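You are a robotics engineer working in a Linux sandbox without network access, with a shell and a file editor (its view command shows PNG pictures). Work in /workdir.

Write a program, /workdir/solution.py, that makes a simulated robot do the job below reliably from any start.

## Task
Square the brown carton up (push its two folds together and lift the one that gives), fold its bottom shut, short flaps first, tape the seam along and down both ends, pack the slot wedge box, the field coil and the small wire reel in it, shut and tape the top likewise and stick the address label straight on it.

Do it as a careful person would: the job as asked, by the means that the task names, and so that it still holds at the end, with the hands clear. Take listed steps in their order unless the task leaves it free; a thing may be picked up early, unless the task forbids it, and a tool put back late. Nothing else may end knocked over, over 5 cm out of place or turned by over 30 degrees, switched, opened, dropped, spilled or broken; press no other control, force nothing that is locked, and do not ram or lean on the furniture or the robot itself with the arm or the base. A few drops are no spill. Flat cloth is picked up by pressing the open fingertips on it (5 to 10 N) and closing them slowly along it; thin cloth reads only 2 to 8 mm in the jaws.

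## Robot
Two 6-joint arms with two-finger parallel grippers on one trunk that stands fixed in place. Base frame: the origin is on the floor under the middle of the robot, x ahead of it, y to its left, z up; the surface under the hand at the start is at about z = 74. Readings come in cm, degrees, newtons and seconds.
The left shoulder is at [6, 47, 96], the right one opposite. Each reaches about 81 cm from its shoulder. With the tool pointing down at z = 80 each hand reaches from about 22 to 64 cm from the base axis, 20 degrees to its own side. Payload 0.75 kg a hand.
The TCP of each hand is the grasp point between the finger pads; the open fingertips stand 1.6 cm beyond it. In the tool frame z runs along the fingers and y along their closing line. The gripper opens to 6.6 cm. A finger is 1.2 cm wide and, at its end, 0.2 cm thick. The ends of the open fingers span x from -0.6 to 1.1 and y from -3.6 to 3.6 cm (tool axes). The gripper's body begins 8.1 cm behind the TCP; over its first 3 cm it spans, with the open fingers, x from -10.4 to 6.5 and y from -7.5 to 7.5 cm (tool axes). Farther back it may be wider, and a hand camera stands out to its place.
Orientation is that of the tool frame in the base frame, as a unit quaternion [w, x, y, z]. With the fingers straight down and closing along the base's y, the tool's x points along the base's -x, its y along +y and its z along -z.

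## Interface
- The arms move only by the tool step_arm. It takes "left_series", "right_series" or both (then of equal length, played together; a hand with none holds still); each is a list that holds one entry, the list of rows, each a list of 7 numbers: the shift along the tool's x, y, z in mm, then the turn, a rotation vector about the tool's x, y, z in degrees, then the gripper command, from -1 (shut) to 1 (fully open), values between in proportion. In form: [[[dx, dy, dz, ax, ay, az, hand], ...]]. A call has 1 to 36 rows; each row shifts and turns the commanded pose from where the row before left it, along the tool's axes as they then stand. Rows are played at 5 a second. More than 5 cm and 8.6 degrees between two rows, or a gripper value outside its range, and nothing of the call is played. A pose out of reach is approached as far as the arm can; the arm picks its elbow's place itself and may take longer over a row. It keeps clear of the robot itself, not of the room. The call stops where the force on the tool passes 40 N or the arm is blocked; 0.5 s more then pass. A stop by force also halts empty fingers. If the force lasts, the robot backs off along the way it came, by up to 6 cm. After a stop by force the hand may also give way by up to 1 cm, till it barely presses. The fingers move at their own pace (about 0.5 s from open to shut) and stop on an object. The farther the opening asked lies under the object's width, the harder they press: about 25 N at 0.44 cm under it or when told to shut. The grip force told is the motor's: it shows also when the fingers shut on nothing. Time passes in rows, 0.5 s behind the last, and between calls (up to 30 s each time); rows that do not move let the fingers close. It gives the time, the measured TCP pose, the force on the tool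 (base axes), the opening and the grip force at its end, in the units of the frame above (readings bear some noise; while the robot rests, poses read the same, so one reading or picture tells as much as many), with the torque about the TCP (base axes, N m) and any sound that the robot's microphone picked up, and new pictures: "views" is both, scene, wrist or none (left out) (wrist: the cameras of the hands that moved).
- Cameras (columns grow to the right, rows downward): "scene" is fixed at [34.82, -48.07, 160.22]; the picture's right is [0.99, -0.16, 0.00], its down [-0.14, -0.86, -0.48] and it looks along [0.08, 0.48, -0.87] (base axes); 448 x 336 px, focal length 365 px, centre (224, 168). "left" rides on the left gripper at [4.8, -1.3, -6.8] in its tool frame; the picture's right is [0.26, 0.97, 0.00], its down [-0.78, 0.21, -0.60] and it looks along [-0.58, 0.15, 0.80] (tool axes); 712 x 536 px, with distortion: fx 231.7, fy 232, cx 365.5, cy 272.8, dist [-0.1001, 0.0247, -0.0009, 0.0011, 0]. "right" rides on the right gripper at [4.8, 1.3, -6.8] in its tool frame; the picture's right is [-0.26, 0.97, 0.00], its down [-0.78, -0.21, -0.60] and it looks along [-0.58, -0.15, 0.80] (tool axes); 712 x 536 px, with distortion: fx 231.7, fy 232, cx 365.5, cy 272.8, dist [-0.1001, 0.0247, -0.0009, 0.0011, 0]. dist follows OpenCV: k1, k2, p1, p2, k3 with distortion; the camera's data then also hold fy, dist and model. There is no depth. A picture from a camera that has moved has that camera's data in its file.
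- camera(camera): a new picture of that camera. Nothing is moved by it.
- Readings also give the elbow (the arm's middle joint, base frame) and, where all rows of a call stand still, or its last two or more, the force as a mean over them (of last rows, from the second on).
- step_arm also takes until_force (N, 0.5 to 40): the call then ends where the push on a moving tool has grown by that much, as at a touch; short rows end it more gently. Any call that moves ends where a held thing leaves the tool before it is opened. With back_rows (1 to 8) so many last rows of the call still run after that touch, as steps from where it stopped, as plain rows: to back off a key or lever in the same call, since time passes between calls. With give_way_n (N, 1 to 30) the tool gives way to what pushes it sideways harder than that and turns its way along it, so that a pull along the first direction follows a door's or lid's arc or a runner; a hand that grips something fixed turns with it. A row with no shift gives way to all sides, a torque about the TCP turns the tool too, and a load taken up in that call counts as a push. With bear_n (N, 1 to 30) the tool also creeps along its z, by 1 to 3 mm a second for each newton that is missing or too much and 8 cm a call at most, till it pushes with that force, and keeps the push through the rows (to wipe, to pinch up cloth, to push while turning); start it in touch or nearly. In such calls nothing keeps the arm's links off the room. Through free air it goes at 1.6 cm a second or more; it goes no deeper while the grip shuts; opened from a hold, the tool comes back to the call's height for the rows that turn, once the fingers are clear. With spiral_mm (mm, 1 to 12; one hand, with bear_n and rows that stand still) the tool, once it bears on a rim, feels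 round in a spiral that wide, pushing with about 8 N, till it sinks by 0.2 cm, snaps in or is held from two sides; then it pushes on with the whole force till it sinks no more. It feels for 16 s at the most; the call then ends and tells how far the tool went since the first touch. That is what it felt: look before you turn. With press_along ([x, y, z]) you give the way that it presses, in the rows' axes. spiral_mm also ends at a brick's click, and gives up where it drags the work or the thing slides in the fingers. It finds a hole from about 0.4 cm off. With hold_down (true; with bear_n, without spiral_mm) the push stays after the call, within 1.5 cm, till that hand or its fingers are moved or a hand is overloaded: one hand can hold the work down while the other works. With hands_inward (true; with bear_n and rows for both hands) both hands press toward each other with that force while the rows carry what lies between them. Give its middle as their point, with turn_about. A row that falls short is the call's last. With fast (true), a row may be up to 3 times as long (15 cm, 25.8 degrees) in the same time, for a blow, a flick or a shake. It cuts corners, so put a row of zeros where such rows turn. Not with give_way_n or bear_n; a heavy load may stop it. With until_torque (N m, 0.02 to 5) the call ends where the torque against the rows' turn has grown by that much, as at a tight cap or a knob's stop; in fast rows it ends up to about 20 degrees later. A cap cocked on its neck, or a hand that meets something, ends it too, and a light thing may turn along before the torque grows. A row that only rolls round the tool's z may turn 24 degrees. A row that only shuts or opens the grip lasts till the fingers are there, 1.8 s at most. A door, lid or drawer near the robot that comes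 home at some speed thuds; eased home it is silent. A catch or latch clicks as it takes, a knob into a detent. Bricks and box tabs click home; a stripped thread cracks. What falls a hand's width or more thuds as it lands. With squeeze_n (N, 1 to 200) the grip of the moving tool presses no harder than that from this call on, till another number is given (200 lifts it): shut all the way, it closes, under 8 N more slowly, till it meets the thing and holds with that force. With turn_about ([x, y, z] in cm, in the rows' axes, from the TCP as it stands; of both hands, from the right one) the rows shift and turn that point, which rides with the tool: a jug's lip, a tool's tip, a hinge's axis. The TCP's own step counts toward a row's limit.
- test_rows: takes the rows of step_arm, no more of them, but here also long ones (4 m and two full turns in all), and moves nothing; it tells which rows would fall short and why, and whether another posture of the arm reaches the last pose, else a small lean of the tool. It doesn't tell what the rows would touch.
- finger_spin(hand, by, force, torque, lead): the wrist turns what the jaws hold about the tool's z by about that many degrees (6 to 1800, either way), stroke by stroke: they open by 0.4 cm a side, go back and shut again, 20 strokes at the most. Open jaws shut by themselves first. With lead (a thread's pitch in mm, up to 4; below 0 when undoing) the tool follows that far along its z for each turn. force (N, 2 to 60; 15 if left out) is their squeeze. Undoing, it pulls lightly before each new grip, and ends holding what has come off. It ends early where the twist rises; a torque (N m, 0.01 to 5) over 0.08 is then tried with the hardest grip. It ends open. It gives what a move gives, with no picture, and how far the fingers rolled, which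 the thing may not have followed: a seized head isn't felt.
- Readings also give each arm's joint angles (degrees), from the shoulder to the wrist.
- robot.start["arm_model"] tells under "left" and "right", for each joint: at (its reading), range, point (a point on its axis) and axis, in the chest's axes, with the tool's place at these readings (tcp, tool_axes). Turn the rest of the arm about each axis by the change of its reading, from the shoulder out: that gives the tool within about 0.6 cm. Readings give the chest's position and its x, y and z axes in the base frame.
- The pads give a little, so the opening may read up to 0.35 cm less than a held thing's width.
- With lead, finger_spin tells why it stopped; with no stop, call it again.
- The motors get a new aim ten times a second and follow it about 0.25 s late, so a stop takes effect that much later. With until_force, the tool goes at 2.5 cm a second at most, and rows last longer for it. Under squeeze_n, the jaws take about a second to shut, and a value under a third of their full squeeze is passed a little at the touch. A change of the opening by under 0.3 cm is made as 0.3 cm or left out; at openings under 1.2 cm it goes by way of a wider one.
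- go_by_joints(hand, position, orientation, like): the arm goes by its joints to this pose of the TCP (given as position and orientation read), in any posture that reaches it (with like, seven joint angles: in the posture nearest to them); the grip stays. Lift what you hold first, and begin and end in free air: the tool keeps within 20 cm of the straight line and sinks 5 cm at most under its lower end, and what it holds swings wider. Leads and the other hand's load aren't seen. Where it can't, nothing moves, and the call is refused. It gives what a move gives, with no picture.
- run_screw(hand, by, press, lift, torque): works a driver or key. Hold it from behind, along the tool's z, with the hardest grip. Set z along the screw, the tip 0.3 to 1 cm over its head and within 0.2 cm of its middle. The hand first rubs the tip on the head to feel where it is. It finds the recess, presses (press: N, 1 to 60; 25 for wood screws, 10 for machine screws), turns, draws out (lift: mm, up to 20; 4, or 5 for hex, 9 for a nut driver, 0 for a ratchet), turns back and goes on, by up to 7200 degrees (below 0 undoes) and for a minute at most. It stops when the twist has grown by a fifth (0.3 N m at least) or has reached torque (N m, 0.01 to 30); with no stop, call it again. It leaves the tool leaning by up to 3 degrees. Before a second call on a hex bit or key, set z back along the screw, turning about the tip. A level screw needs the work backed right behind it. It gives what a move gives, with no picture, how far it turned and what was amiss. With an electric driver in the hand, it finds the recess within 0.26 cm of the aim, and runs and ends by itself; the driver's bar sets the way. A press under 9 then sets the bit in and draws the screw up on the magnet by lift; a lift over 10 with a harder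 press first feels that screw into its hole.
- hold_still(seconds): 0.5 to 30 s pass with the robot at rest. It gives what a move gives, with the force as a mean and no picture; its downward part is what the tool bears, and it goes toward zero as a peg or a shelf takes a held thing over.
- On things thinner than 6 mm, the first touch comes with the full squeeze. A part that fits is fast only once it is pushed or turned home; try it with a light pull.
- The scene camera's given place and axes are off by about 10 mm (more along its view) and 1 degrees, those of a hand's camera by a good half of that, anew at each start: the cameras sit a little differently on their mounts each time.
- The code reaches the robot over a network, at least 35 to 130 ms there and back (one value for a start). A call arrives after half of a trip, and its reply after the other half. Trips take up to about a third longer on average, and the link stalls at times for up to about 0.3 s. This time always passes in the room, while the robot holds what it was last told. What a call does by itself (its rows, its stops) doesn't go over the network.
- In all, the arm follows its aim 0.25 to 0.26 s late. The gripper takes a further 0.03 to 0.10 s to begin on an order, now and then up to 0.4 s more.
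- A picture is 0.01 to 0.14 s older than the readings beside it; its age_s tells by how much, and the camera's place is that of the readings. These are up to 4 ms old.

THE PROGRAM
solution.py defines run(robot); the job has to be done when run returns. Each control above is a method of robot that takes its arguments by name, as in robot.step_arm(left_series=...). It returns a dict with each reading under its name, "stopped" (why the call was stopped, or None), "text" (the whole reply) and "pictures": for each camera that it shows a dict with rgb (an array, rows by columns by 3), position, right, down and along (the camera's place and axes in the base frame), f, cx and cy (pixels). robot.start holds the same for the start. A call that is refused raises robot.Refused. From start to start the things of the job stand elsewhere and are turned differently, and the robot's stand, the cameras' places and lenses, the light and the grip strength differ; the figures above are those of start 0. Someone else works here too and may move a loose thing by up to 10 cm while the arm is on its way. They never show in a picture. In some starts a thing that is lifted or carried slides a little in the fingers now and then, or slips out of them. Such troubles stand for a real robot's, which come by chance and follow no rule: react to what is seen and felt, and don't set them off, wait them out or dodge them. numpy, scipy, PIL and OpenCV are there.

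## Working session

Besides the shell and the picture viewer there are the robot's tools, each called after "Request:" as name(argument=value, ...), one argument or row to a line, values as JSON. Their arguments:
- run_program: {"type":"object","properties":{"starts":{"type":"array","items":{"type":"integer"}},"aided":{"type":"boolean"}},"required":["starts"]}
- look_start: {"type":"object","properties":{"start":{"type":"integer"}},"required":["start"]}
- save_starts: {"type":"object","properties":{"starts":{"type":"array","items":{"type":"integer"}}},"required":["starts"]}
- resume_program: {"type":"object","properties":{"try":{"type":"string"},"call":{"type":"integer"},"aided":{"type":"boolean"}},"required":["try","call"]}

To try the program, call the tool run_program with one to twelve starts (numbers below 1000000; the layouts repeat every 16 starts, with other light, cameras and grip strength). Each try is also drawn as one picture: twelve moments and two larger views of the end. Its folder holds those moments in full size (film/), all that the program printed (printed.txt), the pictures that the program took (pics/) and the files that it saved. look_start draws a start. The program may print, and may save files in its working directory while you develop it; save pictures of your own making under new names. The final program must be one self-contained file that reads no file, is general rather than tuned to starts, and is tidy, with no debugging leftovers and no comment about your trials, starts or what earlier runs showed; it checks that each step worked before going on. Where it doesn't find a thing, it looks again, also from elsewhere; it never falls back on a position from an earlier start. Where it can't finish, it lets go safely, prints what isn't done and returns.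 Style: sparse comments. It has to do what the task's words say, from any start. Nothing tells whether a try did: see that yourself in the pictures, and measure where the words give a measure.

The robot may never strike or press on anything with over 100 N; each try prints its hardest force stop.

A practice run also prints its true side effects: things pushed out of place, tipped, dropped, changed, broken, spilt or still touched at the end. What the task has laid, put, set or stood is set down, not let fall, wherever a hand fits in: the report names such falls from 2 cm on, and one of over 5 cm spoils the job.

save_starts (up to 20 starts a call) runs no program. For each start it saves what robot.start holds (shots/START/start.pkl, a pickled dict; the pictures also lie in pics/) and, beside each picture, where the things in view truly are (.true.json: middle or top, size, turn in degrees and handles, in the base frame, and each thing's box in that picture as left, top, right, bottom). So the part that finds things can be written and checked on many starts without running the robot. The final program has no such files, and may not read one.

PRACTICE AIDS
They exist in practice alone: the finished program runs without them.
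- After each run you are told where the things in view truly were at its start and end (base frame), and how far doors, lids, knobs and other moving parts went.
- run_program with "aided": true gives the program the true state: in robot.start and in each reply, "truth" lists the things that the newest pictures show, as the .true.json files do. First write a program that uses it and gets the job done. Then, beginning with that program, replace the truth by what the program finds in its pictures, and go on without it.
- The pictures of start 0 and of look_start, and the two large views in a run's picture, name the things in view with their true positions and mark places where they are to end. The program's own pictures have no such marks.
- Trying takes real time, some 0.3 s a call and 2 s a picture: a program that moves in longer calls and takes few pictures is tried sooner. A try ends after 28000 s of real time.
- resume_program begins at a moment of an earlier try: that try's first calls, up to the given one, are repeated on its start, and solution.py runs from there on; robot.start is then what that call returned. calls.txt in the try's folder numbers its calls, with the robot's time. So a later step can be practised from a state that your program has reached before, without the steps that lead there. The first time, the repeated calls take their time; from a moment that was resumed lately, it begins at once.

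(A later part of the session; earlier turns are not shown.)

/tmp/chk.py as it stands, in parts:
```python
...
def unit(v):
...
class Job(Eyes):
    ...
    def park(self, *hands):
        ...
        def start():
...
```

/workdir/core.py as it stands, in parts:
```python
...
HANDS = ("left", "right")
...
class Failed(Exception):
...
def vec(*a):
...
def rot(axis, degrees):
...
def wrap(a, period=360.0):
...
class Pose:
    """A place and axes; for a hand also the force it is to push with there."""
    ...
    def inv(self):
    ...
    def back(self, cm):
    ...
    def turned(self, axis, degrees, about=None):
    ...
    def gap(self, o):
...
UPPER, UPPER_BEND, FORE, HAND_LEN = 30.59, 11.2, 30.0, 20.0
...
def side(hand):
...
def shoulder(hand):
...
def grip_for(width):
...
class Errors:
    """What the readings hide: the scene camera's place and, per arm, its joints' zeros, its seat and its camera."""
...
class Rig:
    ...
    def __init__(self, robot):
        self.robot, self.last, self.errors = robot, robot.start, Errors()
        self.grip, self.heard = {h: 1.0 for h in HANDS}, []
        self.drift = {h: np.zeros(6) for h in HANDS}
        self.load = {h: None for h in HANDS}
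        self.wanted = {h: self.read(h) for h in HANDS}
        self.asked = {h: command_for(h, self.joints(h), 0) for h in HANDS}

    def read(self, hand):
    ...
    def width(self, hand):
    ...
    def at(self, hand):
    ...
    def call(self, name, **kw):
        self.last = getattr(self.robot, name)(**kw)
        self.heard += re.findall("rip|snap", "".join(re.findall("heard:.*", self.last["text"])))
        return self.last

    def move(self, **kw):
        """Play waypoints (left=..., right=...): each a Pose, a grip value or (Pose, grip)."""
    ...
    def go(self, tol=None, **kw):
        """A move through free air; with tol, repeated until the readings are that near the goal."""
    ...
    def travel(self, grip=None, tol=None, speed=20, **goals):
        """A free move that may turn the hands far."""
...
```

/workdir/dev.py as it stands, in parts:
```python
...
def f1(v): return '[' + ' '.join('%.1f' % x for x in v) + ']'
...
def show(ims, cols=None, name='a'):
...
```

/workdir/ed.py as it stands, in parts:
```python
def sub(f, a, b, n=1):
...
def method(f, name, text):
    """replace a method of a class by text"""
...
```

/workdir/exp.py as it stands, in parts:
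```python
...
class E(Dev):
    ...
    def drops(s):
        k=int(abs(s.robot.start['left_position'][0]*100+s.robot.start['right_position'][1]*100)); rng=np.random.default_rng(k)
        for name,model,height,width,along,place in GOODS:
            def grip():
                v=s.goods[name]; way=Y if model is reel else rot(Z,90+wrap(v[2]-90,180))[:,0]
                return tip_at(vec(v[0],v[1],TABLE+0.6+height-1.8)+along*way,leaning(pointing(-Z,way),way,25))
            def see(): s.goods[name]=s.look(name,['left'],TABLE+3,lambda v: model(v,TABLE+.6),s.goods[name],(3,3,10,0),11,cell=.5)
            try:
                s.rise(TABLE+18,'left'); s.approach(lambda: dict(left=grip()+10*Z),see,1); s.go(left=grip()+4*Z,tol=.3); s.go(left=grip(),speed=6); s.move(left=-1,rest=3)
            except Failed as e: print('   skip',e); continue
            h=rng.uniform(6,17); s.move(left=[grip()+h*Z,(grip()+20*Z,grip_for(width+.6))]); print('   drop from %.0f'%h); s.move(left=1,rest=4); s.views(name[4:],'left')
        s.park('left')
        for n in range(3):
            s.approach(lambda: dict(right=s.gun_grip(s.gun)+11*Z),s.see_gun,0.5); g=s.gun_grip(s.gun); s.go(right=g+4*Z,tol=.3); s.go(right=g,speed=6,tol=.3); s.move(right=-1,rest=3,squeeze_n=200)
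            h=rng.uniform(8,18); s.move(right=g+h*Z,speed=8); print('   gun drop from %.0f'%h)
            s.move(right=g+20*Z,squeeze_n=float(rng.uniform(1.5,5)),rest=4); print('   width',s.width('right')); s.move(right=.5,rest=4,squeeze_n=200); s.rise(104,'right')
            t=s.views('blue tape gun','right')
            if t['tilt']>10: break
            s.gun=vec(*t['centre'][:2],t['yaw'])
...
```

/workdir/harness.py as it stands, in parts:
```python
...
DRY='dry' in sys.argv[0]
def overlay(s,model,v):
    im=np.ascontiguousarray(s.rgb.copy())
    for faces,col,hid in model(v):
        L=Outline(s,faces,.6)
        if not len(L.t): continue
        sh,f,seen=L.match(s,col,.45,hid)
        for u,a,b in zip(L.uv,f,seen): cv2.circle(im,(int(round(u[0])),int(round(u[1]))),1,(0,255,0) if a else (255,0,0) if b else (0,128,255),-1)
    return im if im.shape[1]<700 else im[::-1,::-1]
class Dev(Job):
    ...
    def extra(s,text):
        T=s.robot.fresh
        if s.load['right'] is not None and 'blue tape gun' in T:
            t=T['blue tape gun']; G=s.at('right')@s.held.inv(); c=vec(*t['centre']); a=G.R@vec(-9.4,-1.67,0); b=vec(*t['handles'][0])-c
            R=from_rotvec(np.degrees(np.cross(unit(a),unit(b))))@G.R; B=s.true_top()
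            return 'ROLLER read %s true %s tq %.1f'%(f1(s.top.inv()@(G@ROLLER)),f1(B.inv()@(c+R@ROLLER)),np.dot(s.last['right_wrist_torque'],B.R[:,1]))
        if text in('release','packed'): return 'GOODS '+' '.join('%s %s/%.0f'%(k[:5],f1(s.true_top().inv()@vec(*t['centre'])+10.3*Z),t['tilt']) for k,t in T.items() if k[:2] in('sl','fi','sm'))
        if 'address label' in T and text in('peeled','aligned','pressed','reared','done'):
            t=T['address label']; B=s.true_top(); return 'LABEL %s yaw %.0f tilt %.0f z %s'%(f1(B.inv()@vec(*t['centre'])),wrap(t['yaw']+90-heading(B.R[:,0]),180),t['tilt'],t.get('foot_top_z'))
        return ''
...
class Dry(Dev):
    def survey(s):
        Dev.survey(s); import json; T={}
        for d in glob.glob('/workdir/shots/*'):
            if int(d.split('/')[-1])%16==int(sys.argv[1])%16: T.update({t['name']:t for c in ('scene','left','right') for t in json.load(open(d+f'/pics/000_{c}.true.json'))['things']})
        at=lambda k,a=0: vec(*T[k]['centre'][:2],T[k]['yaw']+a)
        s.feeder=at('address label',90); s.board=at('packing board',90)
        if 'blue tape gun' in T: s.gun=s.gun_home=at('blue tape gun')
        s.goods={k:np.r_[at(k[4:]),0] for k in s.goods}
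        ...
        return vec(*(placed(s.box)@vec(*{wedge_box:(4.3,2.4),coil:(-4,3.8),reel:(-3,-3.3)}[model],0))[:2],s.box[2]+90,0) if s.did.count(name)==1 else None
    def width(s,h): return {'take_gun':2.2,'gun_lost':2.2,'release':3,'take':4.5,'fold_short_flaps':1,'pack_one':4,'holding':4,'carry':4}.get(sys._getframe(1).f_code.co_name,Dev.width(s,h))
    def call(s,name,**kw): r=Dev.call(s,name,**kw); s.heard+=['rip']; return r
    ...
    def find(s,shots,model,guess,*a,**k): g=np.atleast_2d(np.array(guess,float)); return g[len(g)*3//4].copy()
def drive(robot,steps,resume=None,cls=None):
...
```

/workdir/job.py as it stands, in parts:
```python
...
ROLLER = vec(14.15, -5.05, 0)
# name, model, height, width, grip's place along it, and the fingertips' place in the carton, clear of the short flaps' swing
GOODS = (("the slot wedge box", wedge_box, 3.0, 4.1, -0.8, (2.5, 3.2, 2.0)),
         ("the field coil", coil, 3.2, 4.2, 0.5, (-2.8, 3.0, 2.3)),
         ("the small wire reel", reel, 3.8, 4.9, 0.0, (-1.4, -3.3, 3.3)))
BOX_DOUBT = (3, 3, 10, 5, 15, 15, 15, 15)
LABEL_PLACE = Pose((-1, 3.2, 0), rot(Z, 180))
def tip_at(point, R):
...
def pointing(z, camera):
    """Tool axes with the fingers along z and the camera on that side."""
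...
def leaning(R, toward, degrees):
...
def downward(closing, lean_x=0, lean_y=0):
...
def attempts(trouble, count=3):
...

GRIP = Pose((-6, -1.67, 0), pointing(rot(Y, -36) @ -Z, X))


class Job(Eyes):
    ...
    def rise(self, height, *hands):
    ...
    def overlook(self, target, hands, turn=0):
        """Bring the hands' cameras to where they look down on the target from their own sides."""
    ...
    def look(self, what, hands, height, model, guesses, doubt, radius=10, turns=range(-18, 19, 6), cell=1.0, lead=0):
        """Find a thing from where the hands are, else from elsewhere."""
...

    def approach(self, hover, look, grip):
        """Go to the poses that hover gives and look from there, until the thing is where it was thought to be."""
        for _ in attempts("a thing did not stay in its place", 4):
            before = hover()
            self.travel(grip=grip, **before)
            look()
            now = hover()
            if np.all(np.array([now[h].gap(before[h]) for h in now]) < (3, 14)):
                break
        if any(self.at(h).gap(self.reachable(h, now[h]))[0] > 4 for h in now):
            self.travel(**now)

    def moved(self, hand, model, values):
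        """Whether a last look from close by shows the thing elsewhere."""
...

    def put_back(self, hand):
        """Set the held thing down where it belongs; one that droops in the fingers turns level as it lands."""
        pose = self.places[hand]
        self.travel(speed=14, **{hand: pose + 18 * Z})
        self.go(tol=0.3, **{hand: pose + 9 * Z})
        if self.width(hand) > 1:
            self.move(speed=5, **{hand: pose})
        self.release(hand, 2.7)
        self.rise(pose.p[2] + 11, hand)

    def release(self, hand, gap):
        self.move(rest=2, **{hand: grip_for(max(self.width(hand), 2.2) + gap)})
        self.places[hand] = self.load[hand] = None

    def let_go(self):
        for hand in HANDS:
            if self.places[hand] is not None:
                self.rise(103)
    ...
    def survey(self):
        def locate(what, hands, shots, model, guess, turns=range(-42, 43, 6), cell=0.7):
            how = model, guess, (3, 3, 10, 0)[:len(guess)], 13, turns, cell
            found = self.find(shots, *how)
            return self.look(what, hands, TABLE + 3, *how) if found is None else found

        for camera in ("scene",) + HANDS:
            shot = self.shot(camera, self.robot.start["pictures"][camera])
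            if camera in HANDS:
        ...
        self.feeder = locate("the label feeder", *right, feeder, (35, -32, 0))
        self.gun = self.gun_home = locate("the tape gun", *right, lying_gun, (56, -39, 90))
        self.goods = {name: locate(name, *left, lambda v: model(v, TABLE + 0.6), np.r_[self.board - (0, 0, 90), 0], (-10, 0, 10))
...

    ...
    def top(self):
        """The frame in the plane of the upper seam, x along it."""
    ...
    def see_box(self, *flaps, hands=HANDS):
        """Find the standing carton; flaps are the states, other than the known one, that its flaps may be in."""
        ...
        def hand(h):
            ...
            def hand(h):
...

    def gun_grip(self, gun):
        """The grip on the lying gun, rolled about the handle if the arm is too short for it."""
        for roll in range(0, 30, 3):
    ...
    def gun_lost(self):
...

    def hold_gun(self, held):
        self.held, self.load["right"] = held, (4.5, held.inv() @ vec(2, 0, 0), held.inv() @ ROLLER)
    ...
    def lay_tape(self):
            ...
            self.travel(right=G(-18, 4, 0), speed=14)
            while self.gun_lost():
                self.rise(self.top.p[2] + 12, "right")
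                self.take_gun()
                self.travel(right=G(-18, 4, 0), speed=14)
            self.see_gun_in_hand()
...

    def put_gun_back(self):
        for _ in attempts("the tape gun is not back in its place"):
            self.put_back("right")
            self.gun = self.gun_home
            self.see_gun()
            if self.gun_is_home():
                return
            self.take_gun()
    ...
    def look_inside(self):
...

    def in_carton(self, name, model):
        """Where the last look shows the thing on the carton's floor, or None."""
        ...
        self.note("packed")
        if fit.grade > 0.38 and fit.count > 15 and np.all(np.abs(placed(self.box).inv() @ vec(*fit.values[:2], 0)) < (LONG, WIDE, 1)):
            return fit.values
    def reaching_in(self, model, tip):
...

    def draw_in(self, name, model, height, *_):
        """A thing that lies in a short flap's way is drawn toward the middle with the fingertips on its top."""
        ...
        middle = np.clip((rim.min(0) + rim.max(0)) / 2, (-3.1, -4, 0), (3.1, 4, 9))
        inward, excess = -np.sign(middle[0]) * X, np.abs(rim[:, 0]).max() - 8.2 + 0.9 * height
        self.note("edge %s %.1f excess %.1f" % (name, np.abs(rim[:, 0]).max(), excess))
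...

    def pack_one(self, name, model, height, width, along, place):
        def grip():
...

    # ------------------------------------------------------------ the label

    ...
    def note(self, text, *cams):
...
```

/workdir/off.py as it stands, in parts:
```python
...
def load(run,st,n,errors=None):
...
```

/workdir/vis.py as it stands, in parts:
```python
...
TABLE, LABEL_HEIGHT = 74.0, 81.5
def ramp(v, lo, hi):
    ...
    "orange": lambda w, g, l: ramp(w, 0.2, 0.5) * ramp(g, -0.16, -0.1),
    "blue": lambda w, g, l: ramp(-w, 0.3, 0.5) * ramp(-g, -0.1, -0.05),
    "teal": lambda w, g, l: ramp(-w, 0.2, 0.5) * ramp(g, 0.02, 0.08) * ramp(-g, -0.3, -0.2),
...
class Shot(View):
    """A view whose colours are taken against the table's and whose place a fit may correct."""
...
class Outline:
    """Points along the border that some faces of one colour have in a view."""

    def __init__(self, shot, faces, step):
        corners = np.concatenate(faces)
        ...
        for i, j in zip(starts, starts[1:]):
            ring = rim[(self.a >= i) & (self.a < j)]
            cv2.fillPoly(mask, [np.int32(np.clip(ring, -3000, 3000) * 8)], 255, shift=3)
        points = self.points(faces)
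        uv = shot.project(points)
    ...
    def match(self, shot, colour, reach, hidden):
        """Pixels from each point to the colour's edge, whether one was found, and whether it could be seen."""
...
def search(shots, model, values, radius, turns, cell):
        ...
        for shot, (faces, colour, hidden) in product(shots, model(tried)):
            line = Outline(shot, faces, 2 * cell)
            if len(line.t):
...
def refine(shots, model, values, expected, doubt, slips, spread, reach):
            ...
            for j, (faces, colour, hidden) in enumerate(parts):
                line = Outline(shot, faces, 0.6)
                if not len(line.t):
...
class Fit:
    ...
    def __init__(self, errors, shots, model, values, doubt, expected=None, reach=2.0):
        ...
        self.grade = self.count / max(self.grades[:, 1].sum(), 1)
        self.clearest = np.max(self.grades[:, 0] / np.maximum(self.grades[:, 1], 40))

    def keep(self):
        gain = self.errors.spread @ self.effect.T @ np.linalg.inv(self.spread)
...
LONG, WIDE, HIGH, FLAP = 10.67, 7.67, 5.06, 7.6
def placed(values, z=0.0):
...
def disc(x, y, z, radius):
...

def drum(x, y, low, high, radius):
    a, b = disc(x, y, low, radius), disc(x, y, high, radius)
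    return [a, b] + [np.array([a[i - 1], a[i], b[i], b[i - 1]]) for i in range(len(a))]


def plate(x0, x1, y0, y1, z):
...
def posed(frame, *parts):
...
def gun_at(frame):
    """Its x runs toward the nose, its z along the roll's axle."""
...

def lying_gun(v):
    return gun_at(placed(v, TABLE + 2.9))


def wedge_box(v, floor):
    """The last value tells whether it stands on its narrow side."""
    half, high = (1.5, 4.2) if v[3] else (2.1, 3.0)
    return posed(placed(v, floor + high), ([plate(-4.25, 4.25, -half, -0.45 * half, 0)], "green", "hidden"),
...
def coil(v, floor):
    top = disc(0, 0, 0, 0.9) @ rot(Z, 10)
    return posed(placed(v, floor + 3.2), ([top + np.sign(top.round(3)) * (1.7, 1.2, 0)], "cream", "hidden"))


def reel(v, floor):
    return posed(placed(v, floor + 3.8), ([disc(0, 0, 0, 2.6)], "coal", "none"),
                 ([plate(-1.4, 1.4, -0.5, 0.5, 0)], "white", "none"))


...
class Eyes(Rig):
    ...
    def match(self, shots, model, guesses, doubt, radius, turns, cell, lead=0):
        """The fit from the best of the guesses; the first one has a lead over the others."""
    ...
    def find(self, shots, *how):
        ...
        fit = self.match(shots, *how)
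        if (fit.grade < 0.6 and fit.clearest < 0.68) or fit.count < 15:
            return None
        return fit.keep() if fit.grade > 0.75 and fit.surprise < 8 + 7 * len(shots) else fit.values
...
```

View /workdir/tmp/a.png

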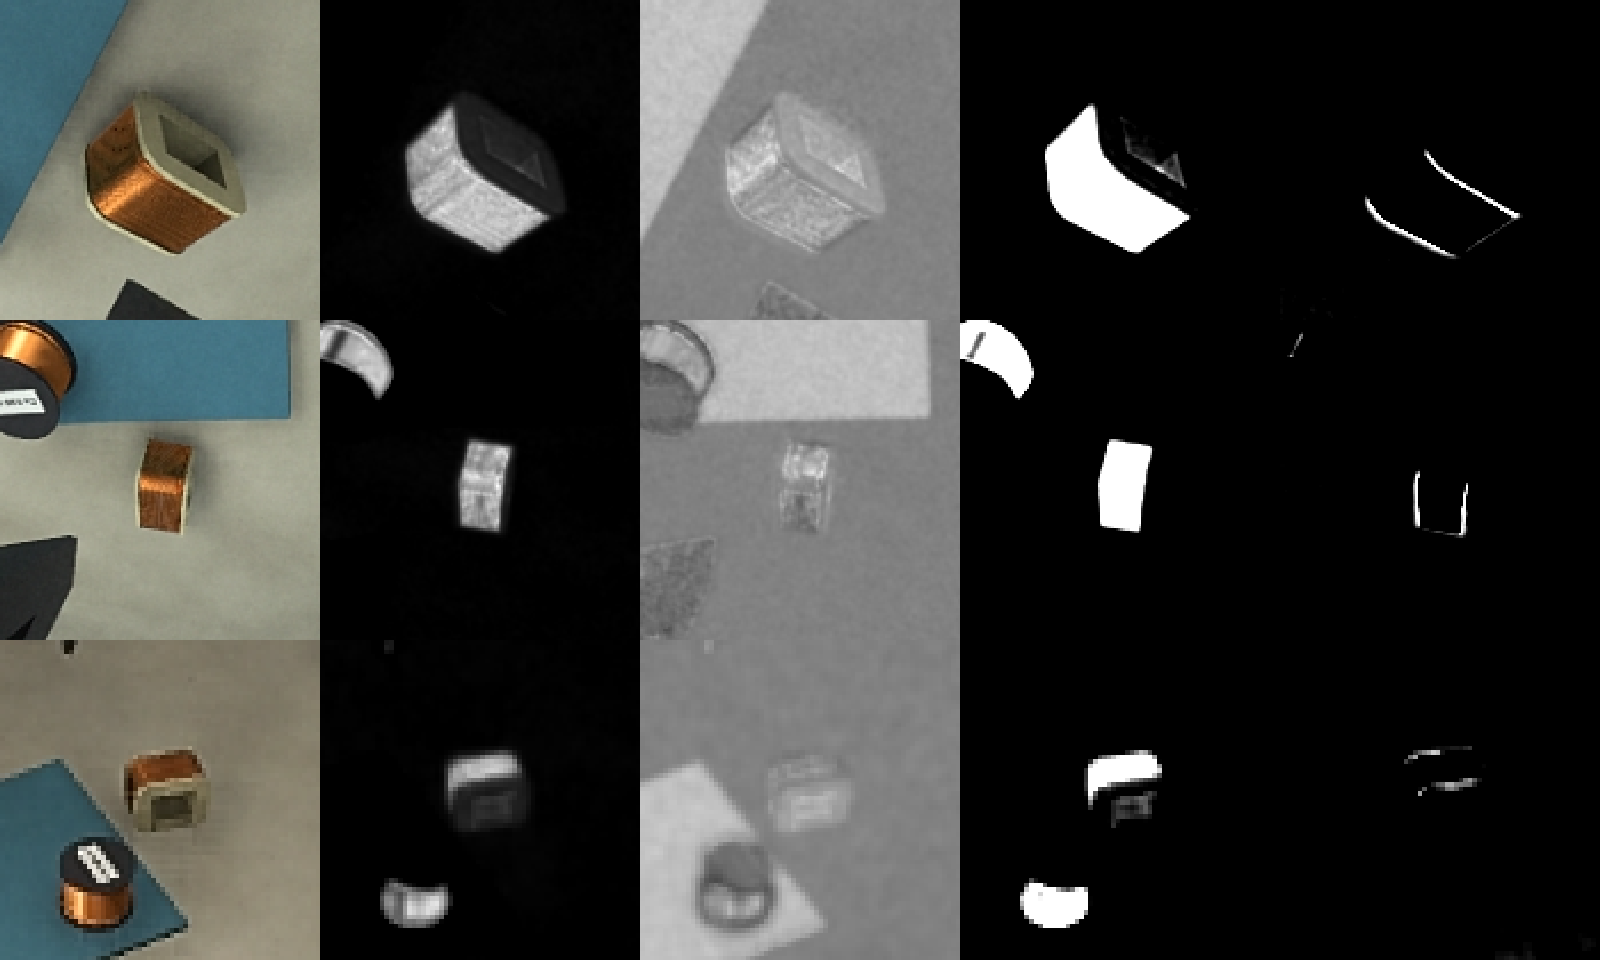

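```bash
cd /workdir; cat ed.py assemble.py stub.py exp_full.py; cmp <(python3 assemble.py /tmp/chk.py >/dev/null; cat /tmp/chk.py) sol_096.py && echo same
```

```text
def sub(f, a, b, n=1):
    s=open(f).read(); assert s.count(a)>=1, (f,a); assert n!=1 or s.count(a)==1, (f,a,s.count(a)); open(f,'w').write(s.replace(a,b))
def method(f, name, text):
    """replace a method of a class by text"""
    import re
    s=open(f).read(); m=re.search(r'    def %s\(.*?(?=\n\n    (?:def |# ---|@)|\n\n\n|\Z)'%name, s, re.S); assert m, name
    open(f,'w').write(s[:m.start()]+text.strip('\n')+s[m.end():])
"""Builds solution.py from core.py, vis.py and job.py."""
import re, sys
core, vis, job = (open('/workdir/%s.py' % n).read() for n in ('core', 'vis', 'job'))
head = '''"""Squares a flat carton up, shuts and tapes its bottom, packs it, shuts and tapes its top and labels it.

Lengths are in cm, angles in degrees and forces in N; poses are in the base frame.
"""
import re
from copy import copy
from itertools import product

import cv2
import numpy as np
from scipy.linalg import block_diag
from scipy.spatial.transform import Rotation

'''
core = core[core.index('HANDS = '):]
vis = '# ' + '-' * 64 + ' seeing\n\n' + vis[vis.index('TABLE, LABEL_HEIGHT'):]
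job = '# ' + '-' * 64 + ' the job\n\n' + job[job.index('EYE = '):]
body = '\n\n\n'.join(p.strip('\n') for p in (core, vis, job)) + '\n'
body = re.sub(r'\n\n    def (note|report)\(self[^\n]*\n        pass', '', body)
body = re.sub(r'\n +self\.(note|report)\([^\n]*', '', body)
tail = '''

def run(robot):
    job = Job(robot)
    stages = [("find the things", job.survey),
              ("square the carton up", job.make_room, job.square_up, job.stand_up),
              ("fold the bottom shut", job.fold),
              ("tape the bottom", job.tape),
              ("turn the carton over", job.turn_over, job.stand_up),
              ("pack the goods", job.pack),
              ("fold the top shut", job.fold),
              ("tape the top", job.tape),
              ("stick the label on", job.label)]
    for i, (what, *steps) in enumerate(stages):
        try:
            for step in steps:
                step()
        except Exception as trouble:
            print(f"Stopped because {trouble}. Not done: " + ", ".join(stage[0] for stage in stages[i:]) + ".")
            try:
                job.let_go()
            except Exception as more:
                print(f"The hands are not clear because {more}.")
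            return
        print("Done:", what)
'''
out = head + body + tail
assert 'note(' not in out and 'report(' not in out
open(sys.argv[1] if len(sys.argv) > 1 else '/workdir/solution.py', 'w').write(out); compile(out, 'solution', 'exec'); print(out.count('\n'), 'lines')
import sys; sys.path.insert(0,'/workdir')
from exp import run
from harness import *
ALL=['survey','make_room','square_up','stand_up','set_in_place','fold','tape','turn_over','stand_up','pack','fold','tape','label']
def run(robot): drive(robot, ALL)
same
```

```bash
cd /workdir; for f in core vis job; do cp $f.py ${f}_096.py; done; cp harness.py harness_bak.py; python3 - <<'EOF'
from ed import *
# core
sub('core.py','''        self.load = {h: None for h in HANDS}
''','''        self.load, self.parted = dict.fromkeys(HANDS), dict.fromkeys(HANDS)
''')
sub('core.py','''        self.last = getattr(self.robot, name)(**kw)
''','''        """Notes the tape's sounds, and where fingers come together: a thing that slips out falls near there."""
        apart = [h for h in HANDS if self.width(h) > 1.2]
        self.last = getattr(self.robot, name)(**kw)
        self.parted.update({h: self.at(h).p for h in apart if self.width(h) <= 1.2})
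''')
# vis
sub('vis.py','''    "blue": lambda''','''    "copper": lambda w, g, l: ramp(w, 0.45, 0.7) * ramp(g, -0.2, -0.12),
    "blue": lambda''')
sub('vis.py','''    """Points along the border that some faces of one colour have in a view."""

    def __init__(self, shot, faces, step):''','''    """Points along the border that some faces of one colour have in a view; of a winding, only the near side shows."""

    def __init__(self, shot, faces, colour, step):''')
sub('vis.py','''            ring = rim[(self.a >= i) & (self.a < j)]
            cv2.fillPoly(mask, [np.int32(np.clip(ring, -3000, 3000) * 8)], 255, shift=3)
''','''            ring = np.int32(np.clip(rim[(self.a >= i) & (self.a < j)], -3000, 3000) * 8)
            if colour != "copper" or cv2.contourArea(ring, True) < 0:
                cv2.fillPoly(mask, [ring], 255, shift=3)
''')
sub('vis.py','Outline(shot, faces, 2 * cell)','Outline(shot, faces, colour, 2 * cell)')
sub('vis.py','Outline(shot, faces, 0.6)','Outline(shot, faces, colour, 0.6)')
sub('harness.py','Outline(s,faces,.6)','Outline(s,faces,col,.6)')
sub('vis.py','''def drum(x, y, low, high, radius):
    a, b = disc(x, y, low, radius), disc(x, y, high, radius)
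    return [a, b] + [np.array([a[i - 1], a[i], b[i], b[i - 1]]) for i in range(len(a))]
''','''def rounded(half_length, half_width, radius):
    ring = disc(0, 0, 0, radius) @ rot(Z, 5)
    return ring + np.sign(ring) * (half_length - radius, half_width - radius, 0)


def mantle(a, b):
    return [np.array([a[i - 1], a[i], b[i], b[i - 1]]) for i in range(len(a))]


def drum(x, y, low, high, radius):
    a, b = disc(x, y, low, radius), disc(x, y, high, radius)
    return [a, b] + mantle(a, b)
''')
sub('vis.py','''def lying_gun(v):
    return gun_at(placed(v, TABLE + 2.9))


def wedge_box(v, floor):
    """The last value tells whether it stands on its narrow side."""
''','''def gun_frame(v):
    """Here and for the goods, the last value tells what the thing rests on: 0 as it was laid out, else one of its sides."""
    roll, pitch, height = ((0, 0, 2.9), (-90, 21.8, 4.9), (90, 7.5, 4.6))[int(v[3])]
    return placed(v, TABLE + height) @ Pose(R=rot(Y, -pitch) @ rot(X, roll))


def lying_gun(v):
    return gun_at(gun_frame(v))


def winding(v, height, ring, half):
    return posed(placed(v, height) @ Pose(R=rot(X, 90)), (mantle(ring - half * Z, ring + half * Z), "copper", "none"))


def wedge_box(v, floor):
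''')
sub('vis.py','''    top = disc(0, 0, 0, 0.9) @ rot(Z, 10)
    return posed(placed(v, floor + 3.2), ([top + np.sign(top.round(3)) * (1.7, 1.2, 0)], "cream", "hidden"))
''','''    if v[3]:
        along, up = (2.6, 2.1) if v[3] == 1 else (2.1, 2.6)
        return winding(v, floor + up, rounded(along - 0.15, up - 0.15, 0.8), 1.35)
    return posed(placed(v, floor + 3.2), ([rounded(2.6, 2.1, 0.9)], "cream", "hidden"))
''')
sub('vis.py','''def reel(v, floor):
''','''def reel(v, floor):
    if v[3]:
        return winding(v, floor + 2.6, disc(0, 0, 0, 2.3), 1.6)
''')
# job
sub('job.py','''# name, model, height, width, grip's place along it, and the fingertips' place in the carton, clear of the short flaps' swing
GOODS = (("the slot wedge box", wedge_box, 3.0, 4.1, -0.8, (2.5, 3.2, 2.0)),
         ("the field coil", coil, 3.2, 4.2, 0.5, (-2.8, 3.0, 2.3)),
         ("the small wire reel", reel, 3.8, 4.9, 0.0, (-1.4, -3.3, 3.3)))
''','''# name, model, height and width for each way it can rest, the grip's place along it,
# and the fingertips' place in the carton, clear of the short flaps' swing
GOODS = (("the slot wedge box", wedge_box, ((3.0, 4.1), (4.2, 2.9)), -0.8, (2.5, 3.2, 2.0)),
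         ("the field coil", coil, ((3.2, 4.2), (4.2, 3.2), (5.2, 3.2)), 0.5, (-2.8, 3.0, 2.3)),
         ("the small wire reel", reel, ((3.8, 4.9), (5.2, 3.7)), 0.0, (-1.4, -3.3, 3.3)))
''')
sub('job.py','''GRIP = Pose((-6, -1.67, 0), pointing(rot(Y, -36) @ -Z, X))
''','''GRIP = Pose((-6, -1.67, 0), pointing(rot(Y, -36) @ -Z, X))
STEEP_GRIP = Pose((-5.3, -1.67, 0), pointing(rot(Y, 6) @ -Z, X))
''')
sub('job.py','''    def approach(self, hover, look, grip):''','''    def seek(self, what, hand, model, rests, cell):
        """Find a thing around where it left the hand, on whichever side it has come to rest."""
        x, y, _ = self.parted[hand]
        for turn in (0, 30, -20):
            self.overlook(vec(x, y, TABLE + 6), [hand], turn)
            shots = self.shots("scene", hand)
            fits = [self.match(shots, model, list(product((x - 11, x, x + 11), (y - 11, y, y + 11), [90], [rest])),
                               (3, 3, 10, 0), 6, range(-180, 180, 12), cell) for rest in range(rests)]
            best = max(fits, key=lambda fit: fit.grade * min(fit.count, 30))
            if best.plain:
                return best.values
        raise Failed(what + " fell and was not found")

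    def approach(self, hover, look, grip):''')
sub('vis.py','''        self.clearest = np.max(self.grades[:, 0] / np.maximum(self.grades[:, 1], 40))
''','''        clearest = np.max(self.grades[:, 0] / np.maximum(self.grades[:, 1], 40))
        self.plain = (self.grade >= 0.6 or clearest >= 0.68) and self.count >= 15
''')
sub('vis.py','''        if (fit.grade < 0.6 and fit.clearest < 0.68) or fit.count < 15:
''','''        if not fit.plain:
''')
method('job.py','put_back','''
    def put_back(self, hand):
        """Set the held thing down where it belongs; one that droops in the fingers turns level as it lands."""
        pose = self.places[hand]
        self.travel(speed=14, **{hand: pose + 18 * Z})
        if self.width(hand) > 1.2:
            self.go(tol=0.3, **{hand: pose + 9 * Z})
        if self.width(hand) > 1.2:
            self.move(speed=5, **{hand: pose})
        self.release(hand, 2.7)
        self.rise(pose.p[2] + 11, hand)
''')
method('job.py','release','''
    def release(self, hand, gap):
        if self.width(hand) > 1.2:
            self.parted[hand] = self.at(hand).p
        self.move(rest=2, **{hand: grip_for(max(self.width(hand), 2.2) + gap)})
        self.places[hand] = self.load[hand] = None
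''')
sub('job.py','lying_gun, (56, -39, 90))','lying_gun, (56, -39, 90, 0))')
s=open('job.py').read(); a=s.index('    def gun_grip('); b=s.index('    def hold_gun(')
s=s[:a]+'''    def gun_grip(self, gun, held):
        """The grip on the lying gun, rolled about the handle if the arm is too short for it."""
        for roll in sorted(range(-27, 28, 3), key=abs):
            pose = gun_frame(gun) @ held.turned(X, roll)
            if np.linalg.norm(pose.back(HAND_LEN).p - shoulder("right")) < 58.5:
                return pose
        return gun_frame(gun) @ held

    def gun_is_home(self):
        return np.all(np.abs(wrap(self.gun - self.gun_home)) < (2.8, 2.8, 20, 1))

    def reach_gun(self, held):
        def see():
            self.gun = self.look("the tape gun", ["right"], TABLE + 3, lying_gun, self.gun, (3, 3, 10, 0), 11, cell=0.7)

        self.approach(lambda: dict(right=self.gun_grip(self.gun, held) + 11 * Z), see, 0.5)
        self.go(right=self.gun_grip(self.gun, held) + 4 * Z, tol=0.3)

    def lift_gun(self, held):
        """Gives whether the gun came up with the hand."""
        grip = self.gun_grip(self.gun, held)
        self.go(right=grip, speed=6, tol=0.3)
        self.move(right=-1, rest=3)
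        if 1.7 < self.width("right") < 2.8:
            self.places["right"] = self.gun_grip(self.gun_home, held)
            self.hold_gun(held)
            self.move(right=grip + 8 * Z, speed=6)
            self.go(right=grip + 20 * Z)
            if self.width("right") > 1.5:
                return True
        self.release("right", 2.7)
        return False

    def take_gun(self):
        for attempt in attempts("the tape gun could not be picked up", 5):
            left_at = self.gun
            self.reach_gun(GRIP)
            if np.any(np.abs(wrap(self.gun - left_at)) > (1.5, 1.5, 8, 1)):
                self.gun_home = self.gun
            if attempt < 2 and self.moved("right", lying_gun, self.gun):
                self.rise(TABLE + 14, "right")
            elif self.lift_gun(GRIP):
                return
            else:
                self.fetch_gun()

    def tip_gun(self):
        """Push a gun that stands on its edge over onto its plate."""
        frame = gun_frame(self.gun)
        way, roll = -frame.R[:, 2], frame @ vec(3.55, 0.88, 0)
        finger = lambda ahead, above: tip_at(roll + ahead * way + above * Z, downward(Y, -10))
        self.travel(grip=-1, right=finger(-5.5, 15))
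        self.go(right=finger(-5.5, 4), tol=0.3)
        self.move(right=finger(3.5, 4), speed=4)
        self.go(right=finger(3.5, 14))

    def fetch_gun(self):
        """Bring a gun that has fallen or strayed back to its place."""
        for _ in attempts("the tape gun is not back in its place", 6):
            self.move(right=1)
            self.gun = self.seek("the tape gun", "right", lying_gun, 3, 1.0)
            if self.gun_is_home():
                return
            if self.gun[3]:
                self.tip_gun()
                continue
            self.travel(right=self.gun_grip(self.gun, STEEP_GRIP) + 18 * Z)
            self.reach_gun(STEEP_GRIP)
            if self.lift_gun(STEEP_GRIP):
                self.put_back("right")

'''+s[b:]
open('job.py','w').write(s)
sub('job.py','''            while self.gun_lost():
                self.rise(self.top.p[2] + 12, "right")
                self.take_gun()
''','''            while self.width("right") < 1.2:
                self.release("right", 2.7)
                self.fetch_gun()
                self.take_gun()
''')
method('job.py','put_gun_back','''
    def put_gun_back(self):
        self.put_back("right")
        self.gun = self.find(self.shots("scene", "right"), lying_gun, self.gun_home, (3, 3, 10, 0), 11, range(-18, 19, 6), 0.7)
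        if self.gun is None or not self.gun_is_home():
            self.fetch_gun()
''')
sub('job.py','''    def in_carton(self, name, model):''','''    def encloses(self, values):
        return np.all(np.abs(placed(self.box).inv() @ placed(values).p) < (LONG, WIDE, 1))

    def in_carton(self, name, model):''')
sub('job.py','''fit.count > 15 and np.all(np.abs(placed(self.box).inv() @ vec(*fit.values[:2], 0)) < (LONG, WIDE, 1)):''','''fit.count > 15 and self.encloses(fit.values):''')
sub('job.py','def draw_in(self, name, model, height, *_):','def draw_in(self, name, model, sizes, *_):')
sub('job.py','- 8.2 + 0.9 * height','- 8.2 + 0.9 * sizes[int(values[3])][0]')
s=open('job.py').read(); a=s.index('    def pack_one('); b=s.index('    # ------------------------------------------------------------ the label')
s=s[:a]+'''    def pack_one(self, name, model, sizes, along, place):
        def size():
            return sizes[int(self.goods[name][3])]

        def higher():
            return (size()[0] - sizes[0][0]) / 2

        def grip():
            v = self.goods[name]
            way = Y if model is reel and not v[3] else rot(Z, 135 + wrap(v[2] - 135, 180))[:, 0]
            return tip_at(vec(v[0], v[1], TABLE - 1.2 + sizes[0][0] + higher()) + along * way, leaning(pointing(-Z, way), way, 25))

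        def see():
            v = self.goods[name]
            guesses = [v] + [np.r_[v[:3], rest] for rest in range(len(sizes)) if attempt > 0]
            self.goods[name] = self.look(name, ["left"], TABLE + 3, on_board, guesses, (3, 3, 10, 0), 11, cell=0.5, lead=1)

        def inside():
            return self.reaching_in(model, place + higher() * vec(-0.8 * np.sign(place[0]), 0, 1))

        def holding():
            return self.width("left") >= 2

        def carry():
            """Gives whether the thing was still in the fingers when they reached the carton's floor."""
            self.places["left"] = grip()
            self.go(left=grip() + 20 * Z)
            for shift in (0, 0.8, -0.8):
                if not holding():
                    return False
                self.approach(lambda: dict(left=inside() + 19 * Z), lambda: self.see_box(hands=["right"]), None)
                if not holding():
                    return False
                goal = inside() + shift * self.top.R[:, 1]
                self.go(left=goal + 15 * Z, tol=0.3)
                self.move(left=goal, speed=8)
                self.note("release")
                if self.at("left").p[2] < goal.p[2] + 1.5:
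                    return holding()
                self.go(left=goal + 19 * Z)
            raise Failed(name + " did not go into the carton")

        def take(strict):
            self.go(left=grip() + 4 * Z, tol=0.3)
            if strict and self.moved("left", on_board, self.goods[name]):
                return False
            self.go(left=grip(), speed=6)
            if strict and self.at("left").gap(grip())[0] > 1:
                return False
            self.move(left=-1, rest=3)
            return abs(self.width("left") - size()[1]) < (0.45 if strict else 1.3)

        on_board = lambda v: model(v, TABLE + 0.6)
        for attempt in attempts(name + " could not be packed", 7):
            if self.at("left").p[2] > TABLE + 18:
                self.travel(left=grip() + 20 * Z)
            self.approach(lambda: dict(left=grip() + 10 * Z), see, 1)
            if not take(attempt < 3):
                self.move(left=1, rest=2)
                self.rise(TABLE + 13, "left")
                continue
            arrived = carry()
            self.release("left", 0.9)
            self.rise(TABLE + 23, "left")
            if arrived:
                return
            if np.linalg.norm((self.parted["left"] - self.top.p)[:2]) < 15:
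                self.look_inside()
                if self.in_carton(name, model) is not None:
                    return
            self.move(left=1)
            self.goods[name] = self.seek(name, "left", on_board, len(sizes), 0.6)
            if self.encloses(self.goods[name]):
                return

'''+s[b:]
open('job.py','w').write(s)
sub('harness.py',"s.gun=s.gun_home=at('blue tape gun')","s.gun=s.gun_home=np.r_[at('blue tape gun'),0]")
sub('harness.py',"{'take_gun':2.2,'gun_lost':2.2,","{'lift_gun':2.2,'lay_tape':2.2,'put_back':2.2,")
EOF
grep -n "see_gun\b\|gun_lost\|clearest\|gun_grip" job.py vis.py harness.py | cut -c1-140
cp exp_full.py exp.py; PIV=-19 python3 dry.py 100 2>&1 | tail -5
python3 - <<'EOF'
from off import *
import json
def tl(st,n,white):
    f=glob.glob(f'/workdir/runs/096_start{st}/pics/{n}_*.png')[0]; d=json.load(open(f[:-3]+'json')); cam=f.split('_')[-1][:-4]
    pic=dict(d,rgb=cv2.imread(f)[...,::-1].copy())
    if cam=='scene': s=Shot(pic,None,np.eye(6,42),np.full(6,.02))
    else:
        eff=np.zeros((6,42)); eff[:,18:24]=np.diag([1,1,1,3,3,3.])*.9; s=Shot(pic,None,eff,np.full(6,.3))
    return s
j=Job.__new__(Job); j.errors=Errors(); ims=[]
for st,ns,model,xy,cell in ((92,(249,250),lambda v: coil(v,TABLE+.6),(52,37),.6),(92,(253,254),lambda v: coil(v,TABLE+.6),(52,37),.6),(213,(385,386),lying_gun,(57,-44),1.)):
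    S=[tl(st,n,None) for n in ns]; x,y=xy
    for rest in range(3):
        t=time.time(); f=j.match(S,model,list(product((x-11,x,x+11),(y-11,y,y+11),[90],[rest])),(3,3,10,0),6,range(-180,180,12),cell)
        print(st,ns,f1(f.values),'%.2f'%f.grade,f.grades.tolist(),f.plain,'%.1fs'%(time.time()-t))
        if rest==1: ims+=[cv2.resize(np.ascontiguousarray(overlay(s,model,f.values)),(600,450)) for s in S]
show(ims[::2]+ims[1::2],3)
EOF
```

```text
job.py:508:    def gun_grip(self, gun, held):
job.py:523:        self.approach(lambda: dict(right=self.gun_grip(self.gun, held) + 11 * Z), see, 0.5)
job.py:524:        self.go(right=self.gun_grip(self.gun, held) + 4 * Z, tol=0.3)
job.py:528:        grip = self.gun_grip(self.gun, held)
job.py:532:            self.places["right"] = self.gun_grip(self.gun_home, held)
job.py:574:            self.travel(right=self.gun_grip(self.gun, STEEP_GRIP) + 18 * Z)
vis.py:222:        clearest = np.max(self.grades[:, 0] / np.maximum(self.grades[:, 1], 40))
vis.py:223:        self.plain = (self.grade >= 0.6 or clearest >= 0.68) and self.count >= 15
DRY call 1 left room/pos/q 39.381111971802994 [ 35.   23.5 104.4] [38.1  2.2 90.3  1.8 86.6 37.5] jump 2 q2 -13
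dry ok: calls 291 rows 2127
92 (249, 250) [60.6 36.5 175.7 0.0] 0.32 [[0, 38], [24, 38]] False 0.5s
92 (249, 250) [59.0 38.3 180.1 1.0] 0.83 [[74, 106], [108, 112]] True 1.3s
92 (249, 250) [58.7 38.4 177.7 2.0] 0.78 [[71, 99], [95, 115]] True 1.3s
92 (253, 254) [59.3 39.7 114.5 0.0] 0.11 [[1, 38], [7, 38]] False 0.5s
92 (253, 254) [59.2 39.0 175.4 1.0] 0.88 [[73, 98], [154, 159]] True 1.4s
92 (253, 254) [59.7 38.7 174.4 2.0] 0.83 [[67, 105], [150, 156]] True 1.4s
213 (385, 386) [65.8 -50.8 120.1 0.0] 0.18 [[0, 348], [132, 397]] False 1.6s
213 (385, 386) [57.7 -53.1 154.6 1.0] 0.30 [[182, 357], [58, 434]] False 1.5s
213 (385, 386) [55.1 -47.7 -36.9 2.0] 0.36 [[182, 390], [80, 346]] False 1.6s
```

View /workdir/tmp/a.png

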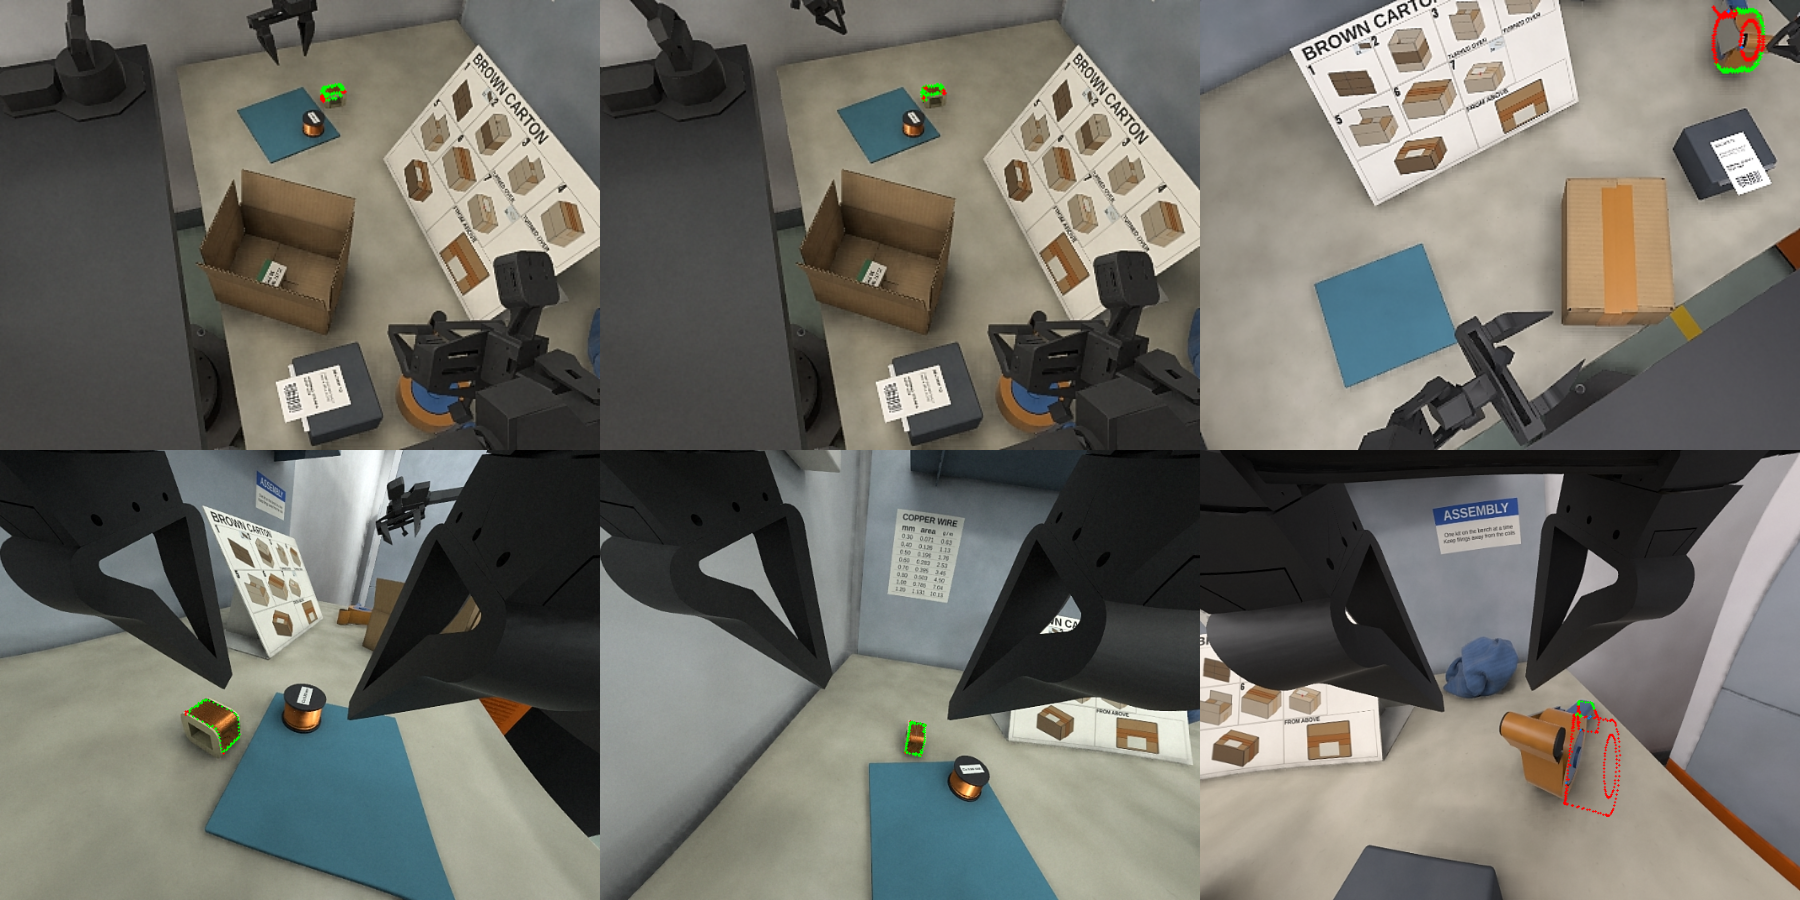

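```bash
cd /workdir; cat > e098.py <<'EOF'
from harness import *
class Dropper(Dev):
    """practice only: lets go of things in odd poses and shuts the empty fingers, as a slip would leave them"""
    def rng(s):
        if 'R' not in s.__dict__: s.R=np.random.default_rng(int(abs(s.robot.start['left_position'][0]*100+s.robot.start['right_position'][1]*100)))
        return s.R
    def go(s,**kw):
        f=sys._getframe(1); done=s.__dict__.setdefault('dropped',[])
        if not DRY and f.f_code.co_name=='carry' and f.f_locals.get('name') not in done and 'shift' not in f.f_locals and s.wants(f.f_locals['name']):
            done.append(f.f_locals['name']); return s.drop_good(kw['left'],f.f_locals['name'])
        if not DRY and f.f_code.co_name=='lift_gun' and 'tol' not in kw and 'gun' not in done and s.wants('gun'):
            done.append('gun'); return s.drop_gun(kw['right'])
        return Dev.go(s,**kw)
    def wants(s,name): return True
    def drop_good(s,up,name):
        r=s.rng(); kind=r.choice(['roll','roll','pitch']); p=up-r.uniform(6,10)*Z; Dev.go(s,left=p); way=unit(p.R[:,0]*(1,1,0))
        q=p.turned(Y,-r.uniform(62,75)) if kind=='roll' else p.turned(X,-r.uniform(50,60))
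        q=q.turned(Z,r.uniform(-25,10))+(r.uniform(0,6),r.uniform(-6,3),0)
        print('   DROP',name,kind); s.travel(left=q); s.move(left=1,rest=3); Dev.go(s,left=q.back(3)+4*Z); s.move(left=-1,rest=2); s.travel(left=up); return False
    def drop_gun(s,up):
        r=s.rng(); kind=r.choice(['edge','edge','flat']); print('   DROP gun',kind); Dev.go(s,right=up-6*Z)
        if kind=='flat':
            p=(up-9*Z).turned(Z,r.uniform(-25,50))+(r.uniform(-3,3),r.uniform(-7,-2),0); s.travel(right=p); s.move(right=1,rest=3); Dev.go(s,right=p+8*Z)
        else:
            s.places['right']=s.gun_grip(s.gun,GRIP)+(0,-4,0); s.put_back('right'); s.gun=s.gun+(0,-4,0,0); s.reach_gun(STEEP_GRIP); s.lift_gun(STEEP_GRIP)
            g=placed((r.uniform(55,61),r.uniform(-52,-46),r.uniform(75,125)),TABLE+5.9)@Pose(R=rot(Y,-21.8)@rot(X,-77)); p=g@STEEP_GRIP
            s.travel(right=p+10*Z); s.move(right=p,speed=5); s.move(right=0.6,rest=3); s.load['right']=None; Dev.go(s,right=[p.back(6),p.back(6)+15*Z])
        s.move(right=-1,rest=2); return False
    def seek(s,what,*a):
        try: v=Dev.seek(s,what,*a)
        except Failed as e: v=e
        t=s.robot.truth.get(what[4:].replace('tape gun','blue tape gun'),{}); print('   SEEK',what,'#%d'%s.robot.n,v if isinstance(v,Failed) else f1(v),'TRUE',t.get('centre'),t.get('yaw'),'tilt',t.get('tilt'),flush=True)
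        if isinstance(v,Failed): raise v
        return v
class E(Dropper):
    def see_box(s,*a,**k): pass
    def look_inside(s): pass
    def extra(s,text): return ' '.join('%s %s/%.0f'%(k[:5],f1(t['centre']),t['tilt']) for k,t in s.robot.fresh.items() if k[:2] in('sl','fi','sm'))
    def goods_test(s):
        s.box=vec(40,-1,147,0,90,-15,90,-15); s.lower=90; s.park('right')
        for g in GOODS:
            try: s.pack_one(g[0],g[1],g[2],g[3],vec(*g[4])+(0,0,.6)); print('   PACKED',g[0])
            except Failed as e: print('   FAILED',e); s.places['left']=None; s.move(left=1); s.rise(100,'left')
        s.park('left')
    def gun_test(s):
        s.take_gun(); s.put_gun_back(); print('   GUN OK',f1(s.gun),f1(s.gun_home))
def run(robot): drive(robot,['survey','goods_test','gun_test'],cls=E)
EOF
cp e098.py exp.py; cp stub.py solution.py; python3 dry.py 100 2>&1 | tail -5
```

```text
DRY call 1 left room/pos/q 39.381111971802994 [ 35.   23.5 104.4] [38.1  2.2 90.3  1.8 86.6 37.5] jump 2 q2 -13
dry ok: calls 64 rows 358
```

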